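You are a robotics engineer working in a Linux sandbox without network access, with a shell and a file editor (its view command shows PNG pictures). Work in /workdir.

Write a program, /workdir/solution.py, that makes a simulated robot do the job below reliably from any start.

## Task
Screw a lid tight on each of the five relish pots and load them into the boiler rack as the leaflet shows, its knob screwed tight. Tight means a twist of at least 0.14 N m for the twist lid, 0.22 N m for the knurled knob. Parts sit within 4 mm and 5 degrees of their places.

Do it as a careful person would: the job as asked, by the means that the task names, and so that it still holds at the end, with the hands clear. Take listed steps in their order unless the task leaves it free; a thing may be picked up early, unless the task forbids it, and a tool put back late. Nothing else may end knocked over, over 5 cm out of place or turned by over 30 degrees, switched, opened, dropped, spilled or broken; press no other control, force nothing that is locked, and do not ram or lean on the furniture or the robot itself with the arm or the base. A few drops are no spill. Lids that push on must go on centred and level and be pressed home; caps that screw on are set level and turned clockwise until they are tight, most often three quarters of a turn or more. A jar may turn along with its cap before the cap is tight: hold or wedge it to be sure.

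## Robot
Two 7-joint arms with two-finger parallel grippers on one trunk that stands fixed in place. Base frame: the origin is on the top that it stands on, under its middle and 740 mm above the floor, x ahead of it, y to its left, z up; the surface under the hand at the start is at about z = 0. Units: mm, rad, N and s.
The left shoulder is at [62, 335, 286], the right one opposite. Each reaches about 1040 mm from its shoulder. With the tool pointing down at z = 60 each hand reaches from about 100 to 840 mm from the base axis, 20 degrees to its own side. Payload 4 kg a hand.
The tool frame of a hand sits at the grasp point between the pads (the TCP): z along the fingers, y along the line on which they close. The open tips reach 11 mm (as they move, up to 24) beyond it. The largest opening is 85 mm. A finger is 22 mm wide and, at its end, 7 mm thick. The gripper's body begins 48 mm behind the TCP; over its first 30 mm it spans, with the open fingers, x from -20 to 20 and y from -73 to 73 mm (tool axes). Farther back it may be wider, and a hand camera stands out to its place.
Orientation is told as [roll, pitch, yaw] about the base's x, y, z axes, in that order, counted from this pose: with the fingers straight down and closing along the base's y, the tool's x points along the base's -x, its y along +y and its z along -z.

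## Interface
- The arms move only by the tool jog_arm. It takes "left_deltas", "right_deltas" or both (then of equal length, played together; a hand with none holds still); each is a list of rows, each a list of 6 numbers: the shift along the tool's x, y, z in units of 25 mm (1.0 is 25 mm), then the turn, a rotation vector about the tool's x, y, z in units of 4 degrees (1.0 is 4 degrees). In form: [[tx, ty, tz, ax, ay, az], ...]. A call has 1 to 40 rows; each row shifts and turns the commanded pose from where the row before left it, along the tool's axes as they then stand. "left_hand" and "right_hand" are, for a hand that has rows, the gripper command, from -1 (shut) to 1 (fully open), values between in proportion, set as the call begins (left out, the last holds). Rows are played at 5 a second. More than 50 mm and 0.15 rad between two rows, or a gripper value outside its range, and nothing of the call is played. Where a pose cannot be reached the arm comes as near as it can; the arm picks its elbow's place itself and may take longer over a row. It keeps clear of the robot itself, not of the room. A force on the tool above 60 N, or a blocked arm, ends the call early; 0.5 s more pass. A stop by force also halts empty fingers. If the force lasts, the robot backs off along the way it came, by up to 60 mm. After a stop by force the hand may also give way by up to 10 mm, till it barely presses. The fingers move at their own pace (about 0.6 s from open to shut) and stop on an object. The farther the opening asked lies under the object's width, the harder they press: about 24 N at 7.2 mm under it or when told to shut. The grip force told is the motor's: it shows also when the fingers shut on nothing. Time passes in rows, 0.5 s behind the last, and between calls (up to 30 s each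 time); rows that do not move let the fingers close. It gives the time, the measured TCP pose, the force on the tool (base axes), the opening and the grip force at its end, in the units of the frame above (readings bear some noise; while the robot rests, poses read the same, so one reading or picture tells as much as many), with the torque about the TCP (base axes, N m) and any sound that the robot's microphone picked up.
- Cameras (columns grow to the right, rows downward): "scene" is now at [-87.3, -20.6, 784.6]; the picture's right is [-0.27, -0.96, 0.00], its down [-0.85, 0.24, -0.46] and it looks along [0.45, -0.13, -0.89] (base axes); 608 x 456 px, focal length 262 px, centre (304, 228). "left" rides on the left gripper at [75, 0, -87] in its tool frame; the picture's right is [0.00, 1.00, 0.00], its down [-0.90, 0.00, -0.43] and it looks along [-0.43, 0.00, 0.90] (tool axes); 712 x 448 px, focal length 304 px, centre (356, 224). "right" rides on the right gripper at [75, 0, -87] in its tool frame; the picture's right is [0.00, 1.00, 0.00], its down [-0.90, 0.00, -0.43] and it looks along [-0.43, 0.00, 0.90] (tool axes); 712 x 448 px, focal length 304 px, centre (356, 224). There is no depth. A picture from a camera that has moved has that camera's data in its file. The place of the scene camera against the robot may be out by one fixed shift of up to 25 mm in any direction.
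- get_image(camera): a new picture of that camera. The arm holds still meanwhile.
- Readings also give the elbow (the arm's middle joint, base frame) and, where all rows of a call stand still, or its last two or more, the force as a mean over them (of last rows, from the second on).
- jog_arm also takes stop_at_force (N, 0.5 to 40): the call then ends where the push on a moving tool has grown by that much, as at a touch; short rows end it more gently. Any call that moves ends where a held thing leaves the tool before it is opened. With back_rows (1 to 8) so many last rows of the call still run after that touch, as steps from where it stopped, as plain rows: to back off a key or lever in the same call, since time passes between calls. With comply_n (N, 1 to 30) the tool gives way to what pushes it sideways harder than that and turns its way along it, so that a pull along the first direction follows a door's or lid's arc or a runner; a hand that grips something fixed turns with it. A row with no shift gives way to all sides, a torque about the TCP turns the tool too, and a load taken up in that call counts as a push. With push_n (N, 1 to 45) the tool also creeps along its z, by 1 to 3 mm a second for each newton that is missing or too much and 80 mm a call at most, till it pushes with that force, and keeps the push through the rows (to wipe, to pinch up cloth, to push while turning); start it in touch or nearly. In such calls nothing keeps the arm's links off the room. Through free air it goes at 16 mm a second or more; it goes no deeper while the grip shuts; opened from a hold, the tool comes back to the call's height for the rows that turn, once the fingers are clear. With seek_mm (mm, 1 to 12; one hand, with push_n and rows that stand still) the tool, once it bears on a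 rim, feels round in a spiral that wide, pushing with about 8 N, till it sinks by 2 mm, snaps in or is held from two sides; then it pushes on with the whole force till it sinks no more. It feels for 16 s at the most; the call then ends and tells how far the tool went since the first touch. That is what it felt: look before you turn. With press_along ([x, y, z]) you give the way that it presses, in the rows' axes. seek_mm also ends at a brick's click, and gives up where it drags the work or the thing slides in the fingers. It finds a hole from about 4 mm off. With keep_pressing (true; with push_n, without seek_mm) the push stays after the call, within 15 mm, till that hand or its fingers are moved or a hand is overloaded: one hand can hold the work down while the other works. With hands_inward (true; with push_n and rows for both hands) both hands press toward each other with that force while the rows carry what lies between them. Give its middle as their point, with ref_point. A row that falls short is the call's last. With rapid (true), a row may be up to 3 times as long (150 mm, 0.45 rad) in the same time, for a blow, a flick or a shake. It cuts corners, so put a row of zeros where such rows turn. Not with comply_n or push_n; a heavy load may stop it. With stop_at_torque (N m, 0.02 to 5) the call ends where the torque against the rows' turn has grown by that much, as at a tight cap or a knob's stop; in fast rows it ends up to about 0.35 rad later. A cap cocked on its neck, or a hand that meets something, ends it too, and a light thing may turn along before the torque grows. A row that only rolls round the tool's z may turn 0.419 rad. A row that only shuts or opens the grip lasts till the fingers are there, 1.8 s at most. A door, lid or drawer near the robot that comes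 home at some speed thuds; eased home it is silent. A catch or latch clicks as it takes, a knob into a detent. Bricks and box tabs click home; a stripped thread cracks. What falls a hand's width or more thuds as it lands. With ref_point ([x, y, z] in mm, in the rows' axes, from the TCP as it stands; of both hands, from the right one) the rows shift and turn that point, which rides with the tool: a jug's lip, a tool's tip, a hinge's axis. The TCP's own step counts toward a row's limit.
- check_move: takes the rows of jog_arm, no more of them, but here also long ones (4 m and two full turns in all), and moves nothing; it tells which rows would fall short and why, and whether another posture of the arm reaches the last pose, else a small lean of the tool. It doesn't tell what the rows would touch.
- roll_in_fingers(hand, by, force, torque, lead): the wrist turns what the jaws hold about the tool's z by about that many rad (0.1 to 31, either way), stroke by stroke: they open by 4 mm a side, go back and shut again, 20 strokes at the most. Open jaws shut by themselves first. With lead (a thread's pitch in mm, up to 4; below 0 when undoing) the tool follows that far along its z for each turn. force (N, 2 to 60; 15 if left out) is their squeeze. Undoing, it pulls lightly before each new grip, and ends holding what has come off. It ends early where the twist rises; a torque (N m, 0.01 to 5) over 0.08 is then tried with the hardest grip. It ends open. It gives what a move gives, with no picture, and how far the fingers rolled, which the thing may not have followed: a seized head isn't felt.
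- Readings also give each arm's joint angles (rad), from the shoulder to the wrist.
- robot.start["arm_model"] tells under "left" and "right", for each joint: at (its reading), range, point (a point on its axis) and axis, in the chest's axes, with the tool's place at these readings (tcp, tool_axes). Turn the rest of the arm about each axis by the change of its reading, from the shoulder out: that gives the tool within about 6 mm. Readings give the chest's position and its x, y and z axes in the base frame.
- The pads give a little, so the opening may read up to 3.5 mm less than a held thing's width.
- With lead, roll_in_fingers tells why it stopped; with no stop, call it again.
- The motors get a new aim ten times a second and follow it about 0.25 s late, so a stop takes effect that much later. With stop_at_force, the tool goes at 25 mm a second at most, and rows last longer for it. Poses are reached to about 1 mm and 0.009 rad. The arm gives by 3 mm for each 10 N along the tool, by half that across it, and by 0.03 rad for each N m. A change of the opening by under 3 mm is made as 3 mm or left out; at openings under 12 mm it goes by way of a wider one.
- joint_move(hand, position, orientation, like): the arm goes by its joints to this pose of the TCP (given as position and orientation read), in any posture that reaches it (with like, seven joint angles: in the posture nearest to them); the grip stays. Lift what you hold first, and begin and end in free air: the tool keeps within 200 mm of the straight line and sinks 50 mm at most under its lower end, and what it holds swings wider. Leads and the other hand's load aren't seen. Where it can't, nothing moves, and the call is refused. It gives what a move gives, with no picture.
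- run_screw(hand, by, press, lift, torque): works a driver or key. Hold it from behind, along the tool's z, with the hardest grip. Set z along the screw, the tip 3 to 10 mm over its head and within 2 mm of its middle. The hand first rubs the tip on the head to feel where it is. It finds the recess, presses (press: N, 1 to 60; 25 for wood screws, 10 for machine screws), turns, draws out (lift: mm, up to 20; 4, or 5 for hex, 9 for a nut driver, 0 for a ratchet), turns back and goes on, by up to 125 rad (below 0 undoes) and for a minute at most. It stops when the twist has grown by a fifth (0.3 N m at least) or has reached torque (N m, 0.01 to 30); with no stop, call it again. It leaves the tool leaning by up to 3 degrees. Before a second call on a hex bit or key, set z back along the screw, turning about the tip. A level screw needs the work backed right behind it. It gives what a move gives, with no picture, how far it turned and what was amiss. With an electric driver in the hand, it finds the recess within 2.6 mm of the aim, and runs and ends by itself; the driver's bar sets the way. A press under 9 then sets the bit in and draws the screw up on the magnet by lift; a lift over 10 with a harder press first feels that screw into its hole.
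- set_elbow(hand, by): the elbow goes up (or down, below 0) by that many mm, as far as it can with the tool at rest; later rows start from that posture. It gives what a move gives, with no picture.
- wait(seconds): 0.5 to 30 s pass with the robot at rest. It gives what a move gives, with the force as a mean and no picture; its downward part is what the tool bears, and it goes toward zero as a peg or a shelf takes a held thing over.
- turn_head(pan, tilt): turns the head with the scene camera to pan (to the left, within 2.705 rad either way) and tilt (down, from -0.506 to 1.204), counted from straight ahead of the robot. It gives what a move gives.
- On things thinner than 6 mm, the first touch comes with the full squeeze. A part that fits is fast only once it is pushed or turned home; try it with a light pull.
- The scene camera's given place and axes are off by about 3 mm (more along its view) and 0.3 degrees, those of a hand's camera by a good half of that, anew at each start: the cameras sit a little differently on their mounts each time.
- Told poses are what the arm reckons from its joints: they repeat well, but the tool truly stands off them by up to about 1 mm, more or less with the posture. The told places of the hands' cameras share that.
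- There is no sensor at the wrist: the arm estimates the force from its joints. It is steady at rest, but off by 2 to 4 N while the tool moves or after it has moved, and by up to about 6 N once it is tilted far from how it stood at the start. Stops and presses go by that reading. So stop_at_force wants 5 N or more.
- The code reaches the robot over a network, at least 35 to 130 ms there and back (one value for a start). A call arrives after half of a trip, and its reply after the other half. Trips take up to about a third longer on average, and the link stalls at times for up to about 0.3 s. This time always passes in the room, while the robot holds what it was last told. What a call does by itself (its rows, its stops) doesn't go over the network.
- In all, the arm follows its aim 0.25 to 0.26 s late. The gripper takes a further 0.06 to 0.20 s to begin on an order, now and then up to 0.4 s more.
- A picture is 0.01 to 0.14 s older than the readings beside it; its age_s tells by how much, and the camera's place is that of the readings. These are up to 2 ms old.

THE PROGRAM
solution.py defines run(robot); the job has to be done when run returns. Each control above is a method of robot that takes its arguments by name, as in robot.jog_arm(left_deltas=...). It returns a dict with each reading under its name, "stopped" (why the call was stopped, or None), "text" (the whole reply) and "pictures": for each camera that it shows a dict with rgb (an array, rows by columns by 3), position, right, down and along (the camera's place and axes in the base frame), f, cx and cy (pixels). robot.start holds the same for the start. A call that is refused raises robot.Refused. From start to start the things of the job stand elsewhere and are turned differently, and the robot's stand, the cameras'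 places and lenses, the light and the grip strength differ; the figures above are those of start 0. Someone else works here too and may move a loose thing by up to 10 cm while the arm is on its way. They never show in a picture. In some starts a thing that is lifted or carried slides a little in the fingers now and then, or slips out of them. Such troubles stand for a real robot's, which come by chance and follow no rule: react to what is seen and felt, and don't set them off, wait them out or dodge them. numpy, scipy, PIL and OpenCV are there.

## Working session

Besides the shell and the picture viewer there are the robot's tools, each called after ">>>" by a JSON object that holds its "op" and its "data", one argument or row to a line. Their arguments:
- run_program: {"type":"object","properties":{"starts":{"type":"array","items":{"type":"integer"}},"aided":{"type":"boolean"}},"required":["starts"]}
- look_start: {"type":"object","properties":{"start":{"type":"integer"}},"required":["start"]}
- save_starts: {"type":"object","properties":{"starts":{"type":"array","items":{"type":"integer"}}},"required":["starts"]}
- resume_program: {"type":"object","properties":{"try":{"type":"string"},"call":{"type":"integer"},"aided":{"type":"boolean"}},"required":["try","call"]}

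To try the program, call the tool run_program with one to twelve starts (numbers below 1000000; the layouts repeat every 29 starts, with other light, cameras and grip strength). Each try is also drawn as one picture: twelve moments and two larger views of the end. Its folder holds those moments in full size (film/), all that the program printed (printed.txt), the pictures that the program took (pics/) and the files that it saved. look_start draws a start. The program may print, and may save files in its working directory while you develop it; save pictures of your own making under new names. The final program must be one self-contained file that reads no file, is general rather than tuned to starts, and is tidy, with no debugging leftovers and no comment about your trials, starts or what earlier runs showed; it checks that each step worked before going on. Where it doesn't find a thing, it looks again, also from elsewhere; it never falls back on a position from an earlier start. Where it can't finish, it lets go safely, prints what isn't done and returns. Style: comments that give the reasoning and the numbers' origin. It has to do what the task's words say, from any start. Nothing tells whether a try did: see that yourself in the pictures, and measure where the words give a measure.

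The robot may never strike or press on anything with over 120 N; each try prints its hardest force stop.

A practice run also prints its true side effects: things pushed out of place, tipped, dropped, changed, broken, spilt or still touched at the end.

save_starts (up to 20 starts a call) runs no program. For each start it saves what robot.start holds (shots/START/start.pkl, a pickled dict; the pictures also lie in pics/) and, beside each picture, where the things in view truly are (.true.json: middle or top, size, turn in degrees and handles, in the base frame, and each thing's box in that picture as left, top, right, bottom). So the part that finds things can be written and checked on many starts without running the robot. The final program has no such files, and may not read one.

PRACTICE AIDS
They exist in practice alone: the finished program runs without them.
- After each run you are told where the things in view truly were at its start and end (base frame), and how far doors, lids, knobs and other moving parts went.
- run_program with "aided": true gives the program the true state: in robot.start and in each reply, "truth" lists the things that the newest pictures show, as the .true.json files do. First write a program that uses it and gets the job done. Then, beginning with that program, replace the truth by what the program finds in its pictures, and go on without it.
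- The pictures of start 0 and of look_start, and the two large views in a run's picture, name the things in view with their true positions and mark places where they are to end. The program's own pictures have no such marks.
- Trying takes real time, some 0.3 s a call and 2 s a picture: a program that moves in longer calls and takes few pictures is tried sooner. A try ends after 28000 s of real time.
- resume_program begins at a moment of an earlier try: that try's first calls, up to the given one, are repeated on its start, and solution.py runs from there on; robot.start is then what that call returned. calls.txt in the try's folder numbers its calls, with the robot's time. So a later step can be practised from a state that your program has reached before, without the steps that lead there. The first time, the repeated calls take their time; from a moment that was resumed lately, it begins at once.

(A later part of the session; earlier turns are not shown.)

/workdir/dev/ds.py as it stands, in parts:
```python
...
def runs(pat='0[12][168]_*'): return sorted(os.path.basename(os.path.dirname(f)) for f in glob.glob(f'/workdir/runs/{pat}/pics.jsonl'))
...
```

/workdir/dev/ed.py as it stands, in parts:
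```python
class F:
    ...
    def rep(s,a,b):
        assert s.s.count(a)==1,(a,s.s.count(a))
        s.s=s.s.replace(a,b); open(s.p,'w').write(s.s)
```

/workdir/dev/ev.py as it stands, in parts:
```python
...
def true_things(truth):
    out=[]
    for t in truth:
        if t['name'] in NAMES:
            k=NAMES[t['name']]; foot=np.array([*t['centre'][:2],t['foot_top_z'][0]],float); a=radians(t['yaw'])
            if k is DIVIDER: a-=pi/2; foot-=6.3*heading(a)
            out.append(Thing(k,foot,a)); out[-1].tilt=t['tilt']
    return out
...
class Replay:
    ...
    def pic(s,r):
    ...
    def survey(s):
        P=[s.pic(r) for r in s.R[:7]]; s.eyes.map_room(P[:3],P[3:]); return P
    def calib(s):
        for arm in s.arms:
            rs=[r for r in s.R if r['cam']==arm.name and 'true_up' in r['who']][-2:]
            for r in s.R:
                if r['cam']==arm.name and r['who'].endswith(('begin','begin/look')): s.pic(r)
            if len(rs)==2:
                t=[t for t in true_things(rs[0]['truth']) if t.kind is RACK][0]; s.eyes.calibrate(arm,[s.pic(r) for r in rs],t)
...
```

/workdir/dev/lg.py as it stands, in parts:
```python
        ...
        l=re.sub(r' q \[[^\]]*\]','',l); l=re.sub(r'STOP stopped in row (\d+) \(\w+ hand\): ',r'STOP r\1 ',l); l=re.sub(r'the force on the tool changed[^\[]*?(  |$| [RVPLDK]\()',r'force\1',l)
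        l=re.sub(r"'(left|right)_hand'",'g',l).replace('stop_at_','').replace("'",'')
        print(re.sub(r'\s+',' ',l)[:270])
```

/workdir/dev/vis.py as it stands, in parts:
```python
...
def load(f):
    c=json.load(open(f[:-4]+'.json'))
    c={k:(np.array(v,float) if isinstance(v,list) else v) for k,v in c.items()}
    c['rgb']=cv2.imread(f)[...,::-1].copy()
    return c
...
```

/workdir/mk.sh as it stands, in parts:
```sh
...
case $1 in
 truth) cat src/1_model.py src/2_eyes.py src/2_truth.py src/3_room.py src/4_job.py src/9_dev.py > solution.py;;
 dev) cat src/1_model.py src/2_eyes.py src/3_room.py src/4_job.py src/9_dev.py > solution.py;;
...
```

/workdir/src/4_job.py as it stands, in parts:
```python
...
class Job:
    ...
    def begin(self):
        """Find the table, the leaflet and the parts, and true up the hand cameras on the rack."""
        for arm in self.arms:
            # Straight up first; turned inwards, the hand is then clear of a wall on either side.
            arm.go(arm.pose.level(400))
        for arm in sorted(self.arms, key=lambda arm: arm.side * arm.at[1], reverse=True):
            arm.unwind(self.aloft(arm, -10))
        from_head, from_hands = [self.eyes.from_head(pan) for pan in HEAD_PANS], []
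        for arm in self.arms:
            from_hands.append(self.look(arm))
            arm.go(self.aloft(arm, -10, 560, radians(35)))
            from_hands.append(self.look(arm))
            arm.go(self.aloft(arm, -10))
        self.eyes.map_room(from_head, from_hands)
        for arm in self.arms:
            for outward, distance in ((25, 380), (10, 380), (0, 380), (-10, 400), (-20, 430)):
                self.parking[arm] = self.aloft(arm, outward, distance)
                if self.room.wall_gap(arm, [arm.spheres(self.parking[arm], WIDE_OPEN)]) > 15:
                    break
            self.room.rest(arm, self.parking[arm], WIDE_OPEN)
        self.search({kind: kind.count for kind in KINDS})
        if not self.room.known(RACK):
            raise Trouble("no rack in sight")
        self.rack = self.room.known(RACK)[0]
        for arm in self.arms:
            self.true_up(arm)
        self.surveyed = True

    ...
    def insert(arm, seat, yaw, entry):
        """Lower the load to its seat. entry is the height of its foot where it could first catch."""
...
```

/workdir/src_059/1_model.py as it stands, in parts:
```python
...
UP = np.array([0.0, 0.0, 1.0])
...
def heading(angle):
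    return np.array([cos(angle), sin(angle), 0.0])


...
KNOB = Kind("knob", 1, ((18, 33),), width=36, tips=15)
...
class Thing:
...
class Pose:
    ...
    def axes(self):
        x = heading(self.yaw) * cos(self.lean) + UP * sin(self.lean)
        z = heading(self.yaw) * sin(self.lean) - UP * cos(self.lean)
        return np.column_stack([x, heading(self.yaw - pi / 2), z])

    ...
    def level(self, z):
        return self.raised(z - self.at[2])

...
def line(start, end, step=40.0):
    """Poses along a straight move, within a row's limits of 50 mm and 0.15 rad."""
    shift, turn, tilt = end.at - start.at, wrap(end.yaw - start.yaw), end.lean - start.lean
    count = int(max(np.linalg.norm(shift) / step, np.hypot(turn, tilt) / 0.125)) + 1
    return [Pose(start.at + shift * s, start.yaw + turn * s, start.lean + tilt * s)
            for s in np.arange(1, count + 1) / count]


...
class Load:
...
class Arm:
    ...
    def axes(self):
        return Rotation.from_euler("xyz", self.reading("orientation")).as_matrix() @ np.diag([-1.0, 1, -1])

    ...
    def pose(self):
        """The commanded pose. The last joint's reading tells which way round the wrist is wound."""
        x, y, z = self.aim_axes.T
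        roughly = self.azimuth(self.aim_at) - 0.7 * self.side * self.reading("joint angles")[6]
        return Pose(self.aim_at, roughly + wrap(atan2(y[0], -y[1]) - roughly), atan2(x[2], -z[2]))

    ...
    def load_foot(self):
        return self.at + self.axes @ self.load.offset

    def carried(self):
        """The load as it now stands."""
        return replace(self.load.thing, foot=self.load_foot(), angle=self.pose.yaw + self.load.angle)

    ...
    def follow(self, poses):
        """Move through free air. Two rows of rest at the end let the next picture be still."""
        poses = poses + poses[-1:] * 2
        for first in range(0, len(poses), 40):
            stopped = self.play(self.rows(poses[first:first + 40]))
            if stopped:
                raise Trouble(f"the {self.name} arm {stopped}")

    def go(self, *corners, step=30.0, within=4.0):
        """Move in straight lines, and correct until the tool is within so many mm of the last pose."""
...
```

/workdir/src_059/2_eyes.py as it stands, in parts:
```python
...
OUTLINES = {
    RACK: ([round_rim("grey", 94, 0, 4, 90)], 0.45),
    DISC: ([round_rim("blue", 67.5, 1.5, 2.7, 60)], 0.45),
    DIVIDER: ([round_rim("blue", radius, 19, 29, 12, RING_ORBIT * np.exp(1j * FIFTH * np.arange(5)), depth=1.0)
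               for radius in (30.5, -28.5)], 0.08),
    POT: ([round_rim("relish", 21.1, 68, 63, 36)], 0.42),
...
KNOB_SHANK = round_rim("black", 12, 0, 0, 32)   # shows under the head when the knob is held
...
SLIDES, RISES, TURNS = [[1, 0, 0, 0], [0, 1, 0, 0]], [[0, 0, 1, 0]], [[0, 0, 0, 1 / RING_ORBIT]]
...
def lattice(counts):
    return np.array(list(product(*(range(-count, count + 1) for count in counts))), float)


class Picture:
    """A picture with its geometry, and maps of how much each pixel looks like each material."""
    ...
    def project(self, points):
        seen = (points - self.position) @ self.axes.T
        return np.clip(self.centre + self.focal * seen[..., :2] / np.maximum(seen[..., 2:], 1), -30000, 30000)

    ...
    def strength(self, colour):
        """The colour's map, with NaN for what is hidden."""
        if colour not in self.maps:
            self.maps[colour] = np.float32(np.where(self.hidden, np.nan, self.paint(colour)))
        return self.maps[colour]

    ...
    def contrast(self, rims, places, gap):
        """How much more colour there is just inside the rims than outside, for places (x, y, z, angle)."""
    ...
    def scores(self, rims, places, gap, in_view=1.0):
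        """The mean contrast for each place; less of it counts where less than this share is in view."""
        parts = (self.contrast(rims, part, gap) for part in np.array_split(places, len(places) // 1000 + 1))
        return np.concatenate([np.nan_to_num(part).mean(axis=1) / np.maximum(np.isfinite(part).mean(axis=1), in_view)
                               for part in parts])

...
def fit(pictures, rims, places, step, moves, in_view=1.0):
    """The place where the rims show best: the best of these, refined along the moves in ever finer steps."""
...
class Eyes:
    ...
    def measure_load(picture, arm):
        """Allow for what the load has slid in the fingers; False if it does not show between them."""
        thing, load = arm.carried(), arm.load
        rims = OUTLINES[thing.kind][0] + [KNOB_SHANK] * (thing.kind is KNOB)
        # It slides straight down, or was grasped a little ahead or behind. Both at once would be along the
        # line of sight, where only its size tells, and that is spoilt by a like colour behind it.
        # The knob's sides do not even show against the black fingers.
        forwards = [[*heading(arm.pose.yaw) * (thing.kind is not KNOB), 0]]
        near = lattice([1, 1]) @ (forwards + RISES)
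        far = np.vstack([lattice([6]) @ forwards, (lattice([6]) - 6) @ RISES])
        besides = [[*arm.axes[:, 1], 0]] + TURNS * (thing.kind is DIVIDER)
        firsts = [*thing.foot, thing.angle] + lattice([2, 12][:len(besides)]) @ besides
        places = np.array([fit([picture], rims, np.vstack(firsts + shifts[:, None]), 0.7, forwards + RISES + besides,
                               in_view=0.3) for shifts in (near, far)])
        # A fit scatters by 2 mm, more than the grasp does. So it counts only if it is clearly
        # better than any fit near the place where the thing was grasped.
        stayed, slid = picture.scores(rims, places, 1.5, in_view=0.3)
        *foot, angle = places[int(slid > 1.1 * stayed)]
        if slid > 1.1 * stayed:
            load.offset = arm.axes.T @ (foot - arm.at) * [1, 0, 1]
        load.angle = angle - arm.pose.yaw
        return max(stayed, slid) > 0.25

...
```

```bash
cd /workdir && sed -n 1,40p dev/ds.py; cat > /tmp/k.py <<'E'
import sys; sys.path.insert(0,'/workdir/dev')
from ev import *
ims=[]
for run,n in (('060_start238',601),('060_start238',745),('060_start240',578),('060_start241',None)):
    X=Replay(run); X.survey(); X.calib()
    r=[r for r in X.R if (r['n']==n if n else r['load'] and r['load']['kind']=='knob' and 'bring' in r['who'])][0]
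    p=X.pic(r); th=X.arm.carried(); rims=OUTLINES[KNOB][0]+[KNOB_SHANK]
    c=p.contrast(rims,np.array([[*th.foot,0]]),1.5)[0]
    print(run,np.round(c,1).tolist())
    u,v=p.project(th.foot+UP*15).astype(int)
    a=p.rgb.copy(); b=np.dstack([np.uint8(np.nan_to_num(p.strength('black'),nan=0.5)*255)]*3)
    crop=lambda im:cv2.resize(im[max(v-90,0):v+90,u-110:u+110],None,fx=1.7,fy=1.7)
    ims.append(np.vstack([crop(a),crop(b)]))
h=min(i.shape[0] for i in ims)
cv2.imwrite('/workdir/v/a.png',np.hstack([i[:h] for i in ims])[...,::-1])
E
python /tmp/k.py
```

```text
"""dataset of logged pictures with truth"""
import json,glob,os,cv2,numpy as np,pickle
def index(run):
    recs=[json.loads(l) for l in open(f'/workdir/runs/{run}/pics.jsonl')]
    files=sorted(f for f in glob.glob(f'/workdir/runs/{run}/pics/*.png') if not os.path.basename(f).startswith('000_'))
    meta={f:json.load(open(f[:-4]+'.json')) for f in files}
    out=[]
    for r in recs:
        m=[f for f in files if f.endswith(r['cam']+'.png') and np.allclose(meta[f]['position'],r['position'],atol=0.06)]
        if m: r['file']=m[0]; files.remove(m[0]); r['run']=run; out.append(r)
    return out
def picture(r):
    c=json.load(open(r['file'][:-4]+'.json')); c['rgb']=cv2.imread(r['file'])[...,::-1].copy(); return c
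def runs(pat='0[12][168]_*'): return sorted(os.path.basename(os.path.dirname(f)) for f in glob.glob(f'/workdir/runs/{pat}/pics.jsonl'))
_c={}
def allrecs(pat='0[12][1238]_*'):
    return [r for run in runs(pat) for r in index(run)]
if __name__=='__main__':
    from collections import Counter
    R=allrecs(); print(len(R),runs('0[12][18]_*')); print(Counter(r['who'].split('/')[-1] for r in R)); print(json.dumps({k:v for k,v in R[20].items() if k not in('truth','things')})); print(R[20]['truth'][0]); print(open(R[20]['file'][:-4]+'.json').read())
060_start238 [nan, nan, nan, nan, nan, -0.10000000149011612, 0.0, -0.10000000149011612, 0.0, -0.0, 0.10000000149011612, -0.0, 0.8999999761581421, 1.0, nan, nan, nan, nan, nan, nan, 0.6000000238418579, 0.8999999761581421, 0.30000001192092896, 0.699999988079071, 0.10000000149011612, 0.0, 0.0, 0.0, 0.0, 0.0, 0.30000001192092896, nan, 0.0, 0.20000000298023224, 1.0, 0.8999999761581421, 0.800000011920929, 0.10000000149011612, 0.0, 0.0, 0.0, 0.0, 0.0, 0.0, 0.0, 0.0, 0.0, 0.0, 0.0, 1.0, 0.0, 0.0, 0.0, -0.0, 0.0, 0.0, 0.0, -0.0, 0.0, 0.0, 0.0, 0.0, 0.0, 0.0]
060_start238 [nan, nan, nan, nan, nan, 0.0, 0.0, -0.0, -0.20000000298023224, 0.0, 0.10000000149011612, 0.0, 1.0, 0.8999999761581421, nan, nan, nan, nan, nan, nan, 1.0, 0.5, 0.699999988079071, 0.699999988079071, 0.0, 0.0, 0.0, 0.0, 0.0, 0.0, 0.20000000298023224, nan, 0.0, 1.0, 1.0, 1.0, 0.6000000238418579, 0.10000000149011612, 0.0, 0.0, 0.0, 0.0, 0.0, 0.0, 0.0, 0.0, 0.0, 0.0, 0.0, 0.800000011920929, 0.6000000238418579, -0.10000000149011612, -0.0, 0.0, 0.0, 0.20000000298023224, 0.0, 0.0, 0.0, 0.0, 0.0, 0.0, 0.0, 0.20000000298023224]
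060_start240 [0.800000011920929, 0.0, 0.0, 0.0, 0.0, 0.0, 0.0, 0.699999988079071, 0.6000000238418579, nan, nan, nan, nan, nan, nan, 0.8999999761581421, 0.800000011920929, 0.0, 0.0, 0.0, 0.0, 0.0, 0.0, 0.0, 0.0, 0.0, nan, nan, nan, nan, nan, nan, -0.10000000149011612, 0.10000000149011612, 0.10000000149011612, 0.10000000149011612, 0.10000000149011612, 0.10000000149011612, 0.10000000149011612, 0.20000000298023224, 0.20000000298023224, 0.20000000298023224, 0.5, 1.0, 1.0, 0.0, 0.0, 0.0, 0.0, 0.0, 0.0, 0.0, 0.0, 0.0, 0.0, 0.0, 0.0, 0.0, 0.0, 0.0, 0.0, 0.699999988079071, 0.800000011920929, 0.10000000149011612]
060_start241 [nan, nan, 0.0, 0.0, 0.0, 0.0, 0.0, 0.0, 0.10000000149011612, 0.20000000298023224, 0.0, nan, nan, nan, nan, nan, nan, -0.800000011920929, 0.0, 0.0, 0.20000000298023224, 0.20000000298023224, 0.0, 0.10000000149011612, 1.0, 1.0, 1.0, 1.0, nan, nan, nan, nan, 0.0, 0.0, -0.0, 0.0, 0.10000000149011612, 0.30000001192092896, 0.6000000238418579, 0.8999999761581421, 1.0, 1.0, 1.0, 1.0, 0.8999999761581421, 0.699999988079071, -0.10000000149011612, 0.10000000149011612, 0.0, -0.0, 0.0, 0.0, 0.0, 0.0, 0.0, 0.0, 0.0, 0.0, 0.0, 0.0, 0.0, 0.0, 0.0, 0.10000000149011612]
```

View /workdir/v/a.png

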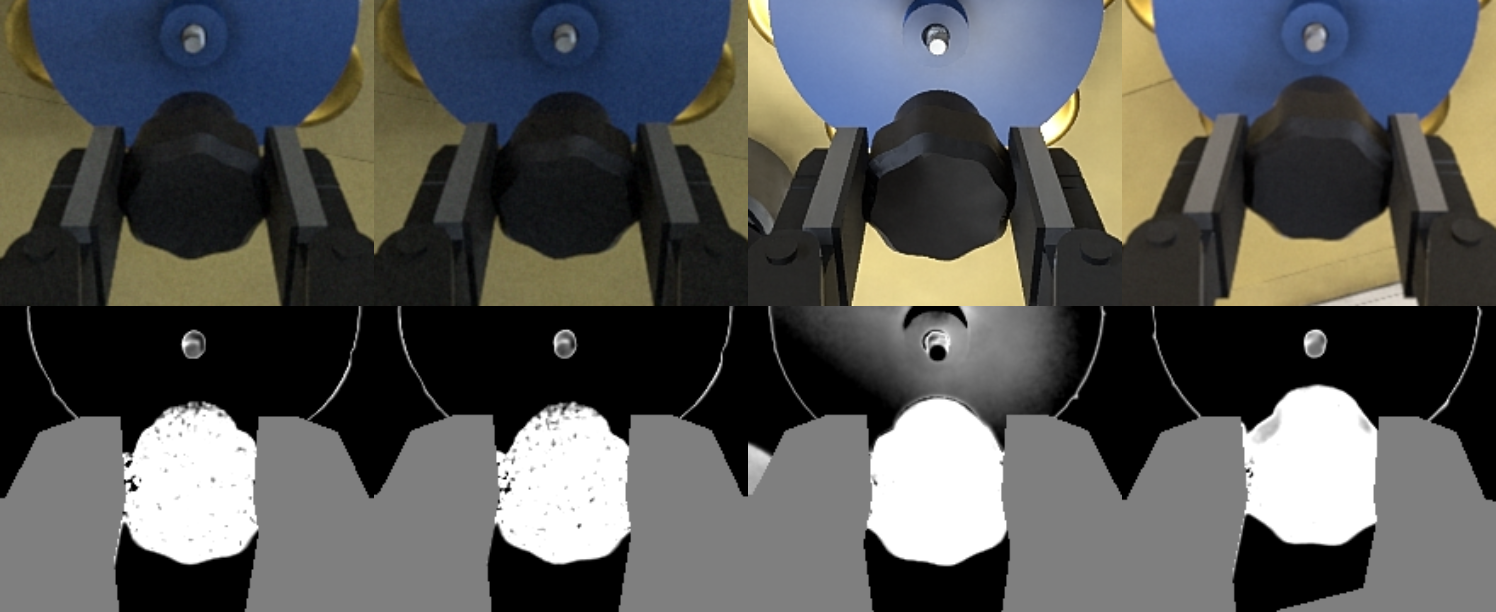

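```bash
cd /workdir && cat > /tmp/k2.py <<'E'
import sys; sys.path.insert(0,'/workdir/dev')
from ev import *
import pickle
out=[]
for run in runs('0[3456]*'):
    try: recs=[json.loads(l) for l in open(f'/workdir/runs/{run}/pics.jsonl')]
    except Exception: continue
    if not any(r.get('load') and r['load']['kind']=='knob' and r['truth'] for r in recs) or not any('true_up' in r['who'] for r in recs): continue
    try:
        X=Replay(run); [X.pic(r) for r in X.R[3:7]]; X.calib()
    except Exception as e: print(run,e); continue
    for r in X.R:
        if r['load'] and r['load']['kind']=='knob' and r['truth']:
            p=X.pic(r); T=[t for t in true_things(r['truth']) if t.kind is KNOB]
            if not T: continue
            p.maps={'black':p.strength('black')}; p.yellow=p.red=p.light=None
            out.append(dict(run=run,n=r['n'],who=r['who'],p=p.__dict__,read={k:v for k,v in X.readings.items()},cam=r['cam'],load=r['load'],true=T[0].foot,tilt=T[0].tilt))
pickle.dump(out,open('/tmp/knobs.pkl','wb')); print(len(out))
E
time python /tmp/k2.py 2>&1 | tail -5
```

```text
42
real	0m24.636s
user	0m21.699s
sys	0m2.564s
```

```bash
cd /workdir && cat > /tmp/k3.py <<'E'
import sys; sys.path.insert(0,'/workdir/dev')
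from ev import *
import pickle
D=pickle.load(open('/tmp/knobs.pkl','rb'))
class L: pass
def variant(p,arm,fw,rims,dz=0):
    thing=arm.carried(); thing.foot=thing.foot+UP*dz
    forwards=[[*heading(arm.pose.yaw),0]]
    near=lattice([1,1])@(np.array(forwards+RISES)*[[fw],[1]])
    far=(lattice([6])-6)@RISES
    besides=[[*arm.axes[:,1],0]]
    firsts=[*thing.foot,0]+lattice([2])@besides
    places=np.array([fit([p],rims,np.vstack(firsts+s[:,None]),0.7,(np.array(forwards)*fw).tolist()+RISES+besides,in_view=0.3) for s in (near,far)])
    a,b=p.scores(rims,places,1.5,in_view=0.3)
    return a,b,(places[1][2]-thing.foot[2])*(b>1.1*a)
rims=OUTLINES[KNOB][0]+[KNOB_SHANK]
for d in D:
    p=Picture.__new__(Picture); p.__dict__=d['p']; l=L(); l.readings=d['read']; arm=Arm(l,d['cam']); ld=d['load']
    arm.load=Load(Thing(KNOB,np.zeros(3)),np.array(ld['offset']),ld['lean'],ld['angle'])
    e=d['true']-arm.load_foot()
    print(d['run'][:3],d['run'][-3:],d['who'].split('/')[1][:6],'fw %4.1f dz %4.1f t%2d'%(e@heading(arm.pose.yaw),e[2],d['tilt']),'|',' | '.join('%.2f %.2f %5.1f'%variant(p,arm,fw,rims,dz) for fw,dz in((0,0),(1,0),(1,8))))
E
python /tmp/k3.py
```

```text
040 200 bring fw  1.0 dz  0.1 t 0 | 0.47 0.47  -0.0 | 0.48 0.48  -0.0 | 0.18 0.48  -8.7
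040 201 bring fw  0.7 dz -0.1 t 1 | 0.40 0.40  -0.0 | 0.41 0.41  -0.0 | 0.15 0.41  -8.3
040 203 bring fw  0.7 dz  0.3 t 0 | 0.44 0.44  -0.0 | 0.44 0.44   0.0 | 0.22 0.44  -8.0
040 204 bring fw -2.1 dz -0.1 t 0 | 0.48 0.49   0.0 | 0.47 0.48   0.0 | 0.29 0.47  -7.7
040 205 bring fw  0.2 dz  0.3 t 1 | 0.43 0.46  -0.0 | 0.48 0.47  -0.0 | 0.11 0.47  -9.9
040 206 bring fw -0.2 dz -0.1 t 0 | 0.40 0.45   1.0 | 0.40 0.44   0.0 | 0.24 0.40  -7.0
040 207 bring fw  0.2 dz -0.2 t 0 | 0.45 0.43  -0.0 | 0.45 0.44  -0.0 | 0.12 0.44  -9.3
040 208 bring fw  0.2 dz -0.4 t 1 | 0.44 0.44   0.0 | 0.44 0.44   0.0 | 0.19 0.44  -7.2
040 209 bring fw -1.2 dz -0.1 t 1 | 0.38 0.37   0.0 | 0.37 0.37   0.0 | 0.24 0.37  -6.7
040 210 bring fw -0.5 dz -0.0 t 0 | 0.45 0.45   0.0 | 0.46 0.46   0.0 | 0.15 0.46  -7.1
040 211 bring fw -0.6 dz -0.6 t 0 | 0.44 0.44  -0.0 | 0.45 0.45  -0.0 | 0.12 0.45  -9.0
053 224 bring fw -1.0 dz -0.1 t 0 | 0.46 0.18  -0.0 | 0.45 0.18  -0.0 | 0.25 0.45  -6.7
053 225 bring fw  0.9 dz  0.3 t 1 | 0.38 0.29  -0.0 | 0.44 0.36  -0.0 | 0.00 0.36 -11.0
053 226 bring fw -1.3 dz -0.6 t 0 | 0.51 0.16  -0.0 | 0.51 0.16  -0.0 | 0.31 0.51  -6.7
053 227 bring fw  0.5 dz -0.2 t 0 | 0.36 0.36  -0.0 | 0.38 0.36   0.0 | 0.13 0.36  -8.0
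053 228 fetch fw  0.2 dz  0.0 t 0 | 0.41 0.42  -0.0 | 0.41 0.42  -0.0 | 0.15 0.42  -9.8
053 228 bring fw  1.1 dz -0.1 t 0 | 0.38 0.38  -0.0 | 0.40 0.39  -0.0 | 0.12 0.39  -9.3
053 229 bring fw -0.7 dz  0.4 t 1 | 0.33 0.15  -0.0 | 0.41 0.13  -0.0 | 0.21 0.39  -7.0
053 230 bring fw  0.1 dz -0.1 t 1 | 0.45 0.44   0.0 | 0.44 0.44   0.0 | 0.12 0.44  -6.7
053 231 bring fw -1.0 dz  0.1 t 0 | 0.43 0.43   0.0 | 0.44 0.46   0.0 | 0.23 0.46  -8.1
053 232 bring fw  0.4 dz -0.2 t 0 | 0.44 0.41  -0.0 | 0.44 0.42  -0.0 | 0.10 0.42  -8.9
053 233 bring fw -0.9 dz -0.5 t 0 | 0.48 0.51   0.0 | 0.48 0.49   0.0 | 0.31 0.48  -6.8
053 234 bring fw  1.9 dz -0.6 t 0 | 0.45 0.45  -0.0 | 0.45 0.45  -0.0 | 0.14 0.45  -9.9
053 235 bring fw  0.4 dz -0.5 t 2 | 0.43 0.44   0.0 | 0.41 0.38   0.0 | 0.21 0.37  -7.0
060 236 bring fw  0.2 dz -0.5 t 0 | 0.48 0.49   0.0 | 0.47 0.46  -0.0 | 0.29 0.46  -8.0
060 237 bring fw  0.2 dz  0.1 t 1 | 0.45 0.45  -0.0 | 0.48 0.48  -0.0 | 0.09 0.48  -8.3
060 238 bring fw -2.0 dz  0.2 t 1 | 0.23 0.20  -0.0 | 0.40 0.20  -0.0 | 0.21 0.38  -6.1
060 238 bring fw -1.6 dz -0.4 t 1 | 0.20 0.17  -0.0 | 0.42 0.17  -0.0 | 0.22 0.37  -6.1
060 238 bring fw -1.3 dz  0.4 t 1 | 0.33 0.14  -0.0 | 0.49 0.16  -0.0 | 0.31 0.30  -0.0
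060 238 bring fw -1.8 dz  0.5 t 0 | 0.34 0.15  -0.0 | 0.48 0.16  -0.0 | 0.30 0.29  -0.0
060 238 bring fw -1.8 dz -0.6 t 0 | 0.34 0.14  -0.0 | 0.41 0.14  -0.0 | 0.27 0.39  -6.0
060 239 bring fw -0.5 dz -0.0 t 0 | 0.48 0.48   0.0 | 0.48 0.48   0.0 | 0.18 0.48  -7.8
060 240 bring fw -1.0 dz  0.1 t 0 | 0.29 0.13  -0.0 | 0.40 0.13  -0.0 | 0.20 0.41  -5.4
060 240 bring fw -0.5 dz -0.5 t 0 | 0.22 0.14  -0.0 | 0.40 0.14  -0.0 | 0.21 0.35  -3.9
060 241 bring fw  0.7 dz  0.3 t 1 | 0.44 0.45  -0.0 | 0.49 0.49  -0.0 | 0.08 0.49  -9.3
060 242 fetch fw -1.1 dz -0.2 t 0 | 0.47 0.47   0.0 | 0.47 0.47  -0.0 | 0.30 0.47  -8.5
060 242 bring fw -0.7 dz -0.3 t 0 | 0.48 0.49   0.0 | 0.47 0.47   0.0 | 0.27 0.47  -7.0
060 243 bring fw -0.9 dz -0.0 t 0 | 0.46 0.46   0.0 | 0.47 0.46   0.0 | 0.19 0.46  -8.0
060 244 bring fw -0.7 dz  0.1 t 0 | 0.46 0.17  -0.0 | 0.45 0.19  -0.0 | 0.27 0.45  -7.0
060 245 bring fw -0.9 dz -0.8 t 1 | 0.42 0.42  -0.0 | 0.42 0.42  -0.0 | 0.15 0.42  -8.4
060 246 bring fw  1.2 dz -0.1 t 0 | 0.47 0.47  -0.0 | 0.46 0.46   0.0 | 0.11 0.46  -8.0
060 247 bring fw -1.8 dz -0.2 t 1 | 0.34 0.21   0.0 | 0.45 0.36   0.0 | 0.28 0.40  -5.7
```

```bash
cd /workdir && cat > /tmp/e9.py <<'E'
import sys; sys.path.insert(0,'/workdir/dev')
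from ed import F
f=F('2_eyes.py')
f.rep('''        # The knob's sides do not even show against the black fingers.
        forwards = [[*heading(arm.pose.yaw) * (thing.kind is not KNOB), 0]]
        near = lattice([1, 1]) @ (forwards + RISES)
        far = np.vstack([lattice([6]) @ forwards, (lattice([6]) - 6) @ RISES])
''','''        # The knob's sides do not even show against the black fingers, so a large shift of it counts as a slide.
        forwards = [[*heading(arm.pose.yaw), 0]]
        near = lattice([1, 1]) @ (forwards + RISES)
        far = np.vstack([lattice([0 if thing.kind is KNOB else 6]) @ forwards, (lattice([6]) - 6) @ RISES])
''')
f=F('4_job.py')
f.rep('''            # Straight up first; turned inwards, the hand is then clear of a wall on either side.
            arm.go(arm.pose.level(400))
''','''            # Straight up first, as far as the wrist allows; turned inwards, the hand is then clear of any wall.
            arm.follow(line(arm.pose, arm.pose.level(400), 30))
''')
E
python /tmp/e9.py && ./mk.sh dev && grep -h ">>>" runs/0[456]*/log.txt | sed -E 's/row [0-9]+//; s/(left|right)/X/g; s/; the commanded.*//' | cut -c1-140 | sort | uniq -c | sort -rn | head -50; cat src/3_room.py
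```

```text
     34 >>> The rack is loaded.
      8 >>> retrieving a part: no hand can take the fallen closed pot
      8 >>> fetching the pots: no pot is in sight
      8 >>> clearing up: jog_arm was refused: 1.0305882352941174 is not a number from -1 to 1
      6 >>> drop 5: dropped
      5 >>> setting the knob: the knob has slipped in the fingers
      5 >>> lifting a pot to tighten its lid: the X arm stopped in  (X hand): the held thing X the tool
      5 >>> drop 6: dropped
      5 >>> drop 3: dropped
      5 >>> clearing up: the X hand did not get to its aim
      4 >>> seating a pot: the X arm stopped in  (X hand): the held thing X the tool
      4 >>> drop 4: dropped
      3 >>> setting the lids: the X arm stopped in  (X hand): the held thing X the tool
      3 >>> drop 7: dropped
      3 >>> drop 2: dropped
      3 >>> drop 1: dropped
      3 >>> DROPPED ring 30 -90 110 0
      3 >>> DROPPED ring 14 180 90 0
      3 >>> DROPPED ring 12 -60 80 0
      2 >>> finding the parts: the X hand did not get to its aim
      2 >>> clearing up: the X arm stopped in  (X hand): the force on the tool passed its limit at 67 N (the readings are from after the stop)
      2 >>> DROPPED ring 40 170 120 0
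      2 >>> DROPPED ring 16 90 95 0
      1 >>> tightening a lid: the X arm stopped in  (X hand): the held thing X the tool
      1 >>> setting the knob: the knob does not go down to its seat
      1 >>> setting the divider: the X arm stopped in  (X hand): the held thing X the tool
      1 >>> retrieving a part: the fingers have missed the fallen pot
      1 >>> retrieving a part: no clear way for the X arm
      1 >>> retrieving a part: jog_arm was refused: 1.0305882352941174 is not a number from -1 to 1
      1 >>> drop 8: dropped
      1 >>> drop 7: the X hand did not get to its aim
      1 >>> drop 4: the fingers have missed the lid
      1 >>> drop 4: the X hand did not get to its aim
      1 >>> drop 3: the fingers have missed the lid
      1 >>> drop 3: no pot is in sight
      1 >>> drop 2: the fingers have missed the lid
      1 >>> drop 2: no pot is in sight
      1 >>> drop 1: the fingers have missed the lid
      1 >>> drop 1: no pot is in sight
      1 >>> drawing back: the X arm stopped in  (X hand): the force on the tool passed its limit at 76 N (the readings are from after the stop)
      1 >>> drawing back: jog_arm was refused: 1.0305882352941174 is not a number from -1 to 1
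      1 >>> clearing up: the rack has been moved
      1 >>> clearing up: the X arm stopped in  (X hand): the force on the tool passed its limit at 90 N (the readings are from after the stop)
      1 >>> clearing up: the X arm stopped in  (X hand): the force on the tool passed its limit at 87 N (the readings are from after the stop)
      1 >>> clearing up: the X arm stopped in  (X hand): the force on the tool passed its limit at 81 N (the readings are from after the stop)
      1 >>> clearing up: the X arm stopped in  (X hand): the force on the tool passed its limit at 75 N (the readings are from after the stop)
      1 >>> clearing up: the X arm stopped in  (X hand): the force on the tool passed its limit at 70 N (the readings are from after the stop)
      1 >>> clearing up: the X arm stopped in  (X hand): the force on the tool passed its limit at 60 N (the readings are from after the stop)
      1 >>> Not done: retrieving a part, fetching the pots, setting the lids, setting the disc, setting the knob, tightening the knob
      1 >>> Not done: fetching the pots, setting the lids, setting the disc, setting the knob, tightening the knob
# ---------------------------------------------------------------------------- the room

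# The head's mast as the hand cameras show it: a round foot, a plate over it and a pole that leans back.
MAST_FOOT = ((0, 0, 50, 42), (0, 0, 40, 92))
MAST = np.array([(x, y, 100, 15) for x in range(-96, 61, 12) for y in (-14, 14)]
                + [(*point, 24) for point in np.linspace((0, 0, 120), (-130, 0, 760), 30)])


def cylinder_gap(spheres, cylinders):
    """The least gap between spheres and cylinders (x, y, radius, top) that stand on the table."""
    if not len(cylinders):
        return np.inf
    cylinders = np.asarray(cylinders, float)
    out = np.linalg.norm(spheres[:, None, :2] - cylinders[:, :2], axis=2) - cylinders[:, 2]
    over = spheres[:, None, 2] - cylinders[:, 3]
    gap = np.where((out > 0) & (over > 0), np.hypot(out, over), np.maximum(out, over))
    return (gap - spheres[:, 3:]).min()


def sphere_gap(a, b):
    return (np.linalg.norm(a[:, None, :3] - b[:, :3], axis=2) - a[:, 3:] - b[:, 3]).min()


class Room:
    """What is known of the surroundings, and the ways through them."""

    def __init__(self, arms):
        self.arms = arms
        self.table = self.leaflet = None
        self.loose = []    # things on the table, the rack among them
        self.loaded = []   # things in the rack
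        self.parked = {}   # the spheres of each arm where it rests

    def rest(self, arm, pose, opening, load=None):
        """Note where this arm keeps still while the other one works."""
        hand, links = arm.spheres(pose, opening, load)
        self.parked[arm] = np.vstack([hand[::3] + [0, 0, 0, 10], links])

    def known(self, kind, things=None):
        return [thing for thing in (self.loose if things is None else things) if thing.kind is kind]

    def gap(self, arm, poses, opening, load=None, ignore=()):
        """The least room that the arm has in these poses, with the other arm parked."""
        bodies = [arm.spheres(pose, opening, load) for pose in poses]
        if any(body is None for body in bodies):
            return -np.inf
        hand, links = (np.vstack(part) for part in zip(*bodies))
        whole = np.vstack([hand, links])
        parts = [(*thing.foot[:2], radius, thing.foot[2] + top)
                 for thing in self.loose + self.loaded
                 if thing not in ignore and not (load and thing is load.thing)
                 for radius, top in thing.kind.solids]
        bases = [(*other.shoulder[:2], 48, 335) for other in self.arms]
        mast = min(cylinder_gap(hand, MAST_FOOT), sphere_gap(whole, MAST))
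        rough = [cylinder_gap(hand, bases), (self.leaflet.distance(whole[:, :3]) - whole[:, 3]).min()]
        rough += [sphere_gap(whole, spheres) for other, spheres in self.parked.items() if other is not arm]
        # The less well a thing's shape and place are known, the more is kept away from it.
        return min(cylinder_gap(hand, parts), mast - 5, min(rough) - 12, self.wall_gap(arm, bodies))

    def from_wall(self, points):
        """The wall stands 15 mm or more behind that edge of the table which lies behind the leaflet."""
        normal, edge = max(self.table.edges, key=lambda edge: edge[0] @ self.leaflet.back)
        return edge + 15 - points[..., :3] @ normal

    def wall_gap(self, arm, bodies):
        """The elbow is 60 mm thick to its side and may stray by 50; an arm that stands nearer leans away."""
        hand, elbows = np.vstack([hand for hand, _ in bodies]), np.array([links[0] for _, links in bodies])
        return min((self.from_wall(hand) - hand[:, 3]).min() - 12,
                   self.from_wall(elbows).min() - min(110, self.from_wall(arm.shoulder) + 8))

    def exits(self, arm, pose, opening, load):
        """Polar corners over all the parts that the hand gets to from this pose in a straight line.

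        It goes straight up, up and towards the shoulder, or up and back along the fingers. Where a
        stop has left it at the edge of its reach, any way up that ends within reach will do. An empty
        hand that lies nearly level may right itself on the way, which eases its wrist.
        """
        least, outward = min(self.gap(arm, [pose], opening, load), 4) - 4, heading(arm.azimuth(pose.at))
        slants = [UP, UP - 0.4 * outward]
        slants += [UP - 0.6 * np.sign(pose.lean) * heading(pose.yaw)] if abs(pose.lean) > 0.1 else []
        slants += [] if arm.joints(pose) else [UP + outward, UP - outward]
        ends = [pose] + [pose.moved(rise * slant) for rise in (40, 80, 120, 180, 260) for slant in slants]
        ends += [replace(end, lean=pose.lean / 2) for end in ends[1:] if pose.lean > radians(60) and not load]
        for end in ends:
            if self.overhead(arm, end, opening, load) and self.gap(arm, line(pose, end, 15.0), opening, load) >= least:
                yield arm.polar(end)

    @staticmethod
    def overhead(arm, pose, opening, load):
        body = arm.spheres(pose, opening, load)
        return body is not None and (body[0][:, 2] - body[0][:, 3]).min() > STUD_TOP + 10

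    def way(self, arm, goal, shunned=()):
        """The polar corners of a clear way to the goal, or None. shunned are ways not to take again.

        It crosses over all the parts, since they may have been moved. An A* search picks the
        crossing, with a wide margin and without winding the wrist if there is such a one.
        """
        opening = arm.load.thing.kind.width if arm.load else arm.opening
        first, last = arm.polar(arm.pose), arm.polar(goal)

        def clears(a, b, margin):
            poses = arm.sweep([a, b], 25.0)
            return self.gap(arm, poses, opening, arm.load) > margin and (margin < 0 or not any(map(arm.winds, poses)))

        def length(a, b):
            return np.linalg.norm((a - b) * [(a[1] + b[1]) / 2, 1, 1, 150, 300])

        starts, ends = (list(self.exits(arm, pose, opening, arm.load)) for pose in (arm.pose, goal))
        between = product(np.linspace(first[0], last[0], 3), (190, 330, 480, 640), (210, 320, 420),
                          {first[3], 0, last[3]}, {first[4], last[4]})
        corners = starts + ends + [corner for corner in np.array(list(between))
                                   if self.overhead(arm, arm.cartesian(corner), opening, arm.load)]
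        taken = {(tuple(a), tuple(b)) for way in shunned for a, b in zip(way[1:-2], way[2:-1])}
        rooms = [self.gap(arm, [arm.cartesian(corner)], opening, arm.load) for corner in corners]
        for margin in (15, 0, -8):
            usable = {index for index, room in enumerate(rooms) if room > margin}
            finals = usable & set(range(len(starts), len(starts + ends)))
            queue = [(0, length(first, corners[index]), [index]) for index in usable if index < len(starts)]
            heapq.heapify(queue)
            for _ in range(400 if finals else 0):
                while queue and queue[0][2][-1] not in usable:
                    heapq.heappop(queue)
                if not queue:
                    break
                _, cost, path = heapq.heappop(queue)
                here = corners[path[-1]]
                if len(path) > 1:
                    before = corners[path[-2]]
                    if (tuple(before), tuple(here)) in taken or not clears(before, here, margin):
                        continue
                if path[-1] in finals:
                    return [first, *(corners[index] for index in path), last]
                usable.remove(path[-1])
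                for index in usable:
                    further = cost + length(here, corners[index]) + 40
                    heapq.heappush(queue, (further + 1.5 * length(corners[index], last), further, path + [index]))
        return None

    def free_places(self, thing):
        """Places on the table with room round them for the thing and a hand, and how much room."""
        places = self.table.grid(25, margin=thing.kind.radius + 30)
        others = [(*other.foot[:2], other.kind.radius) for other in self.loose if other is not thing]
        others = np.array(others + [(*arm.shoulder[:2], 48) for arm in self.arms] + [(10, 0, 65)])
        room = (np.linalg.norm(places[:, None, :2] - others[:, :2], axis=2) - others[:, 2]).min(axis=1)
        room = np.minimum(room, self.leaflet.distance(places)) - thing.kind.radius
        return [(place, space) for place, space in zip(places, room) if space > 20]
```

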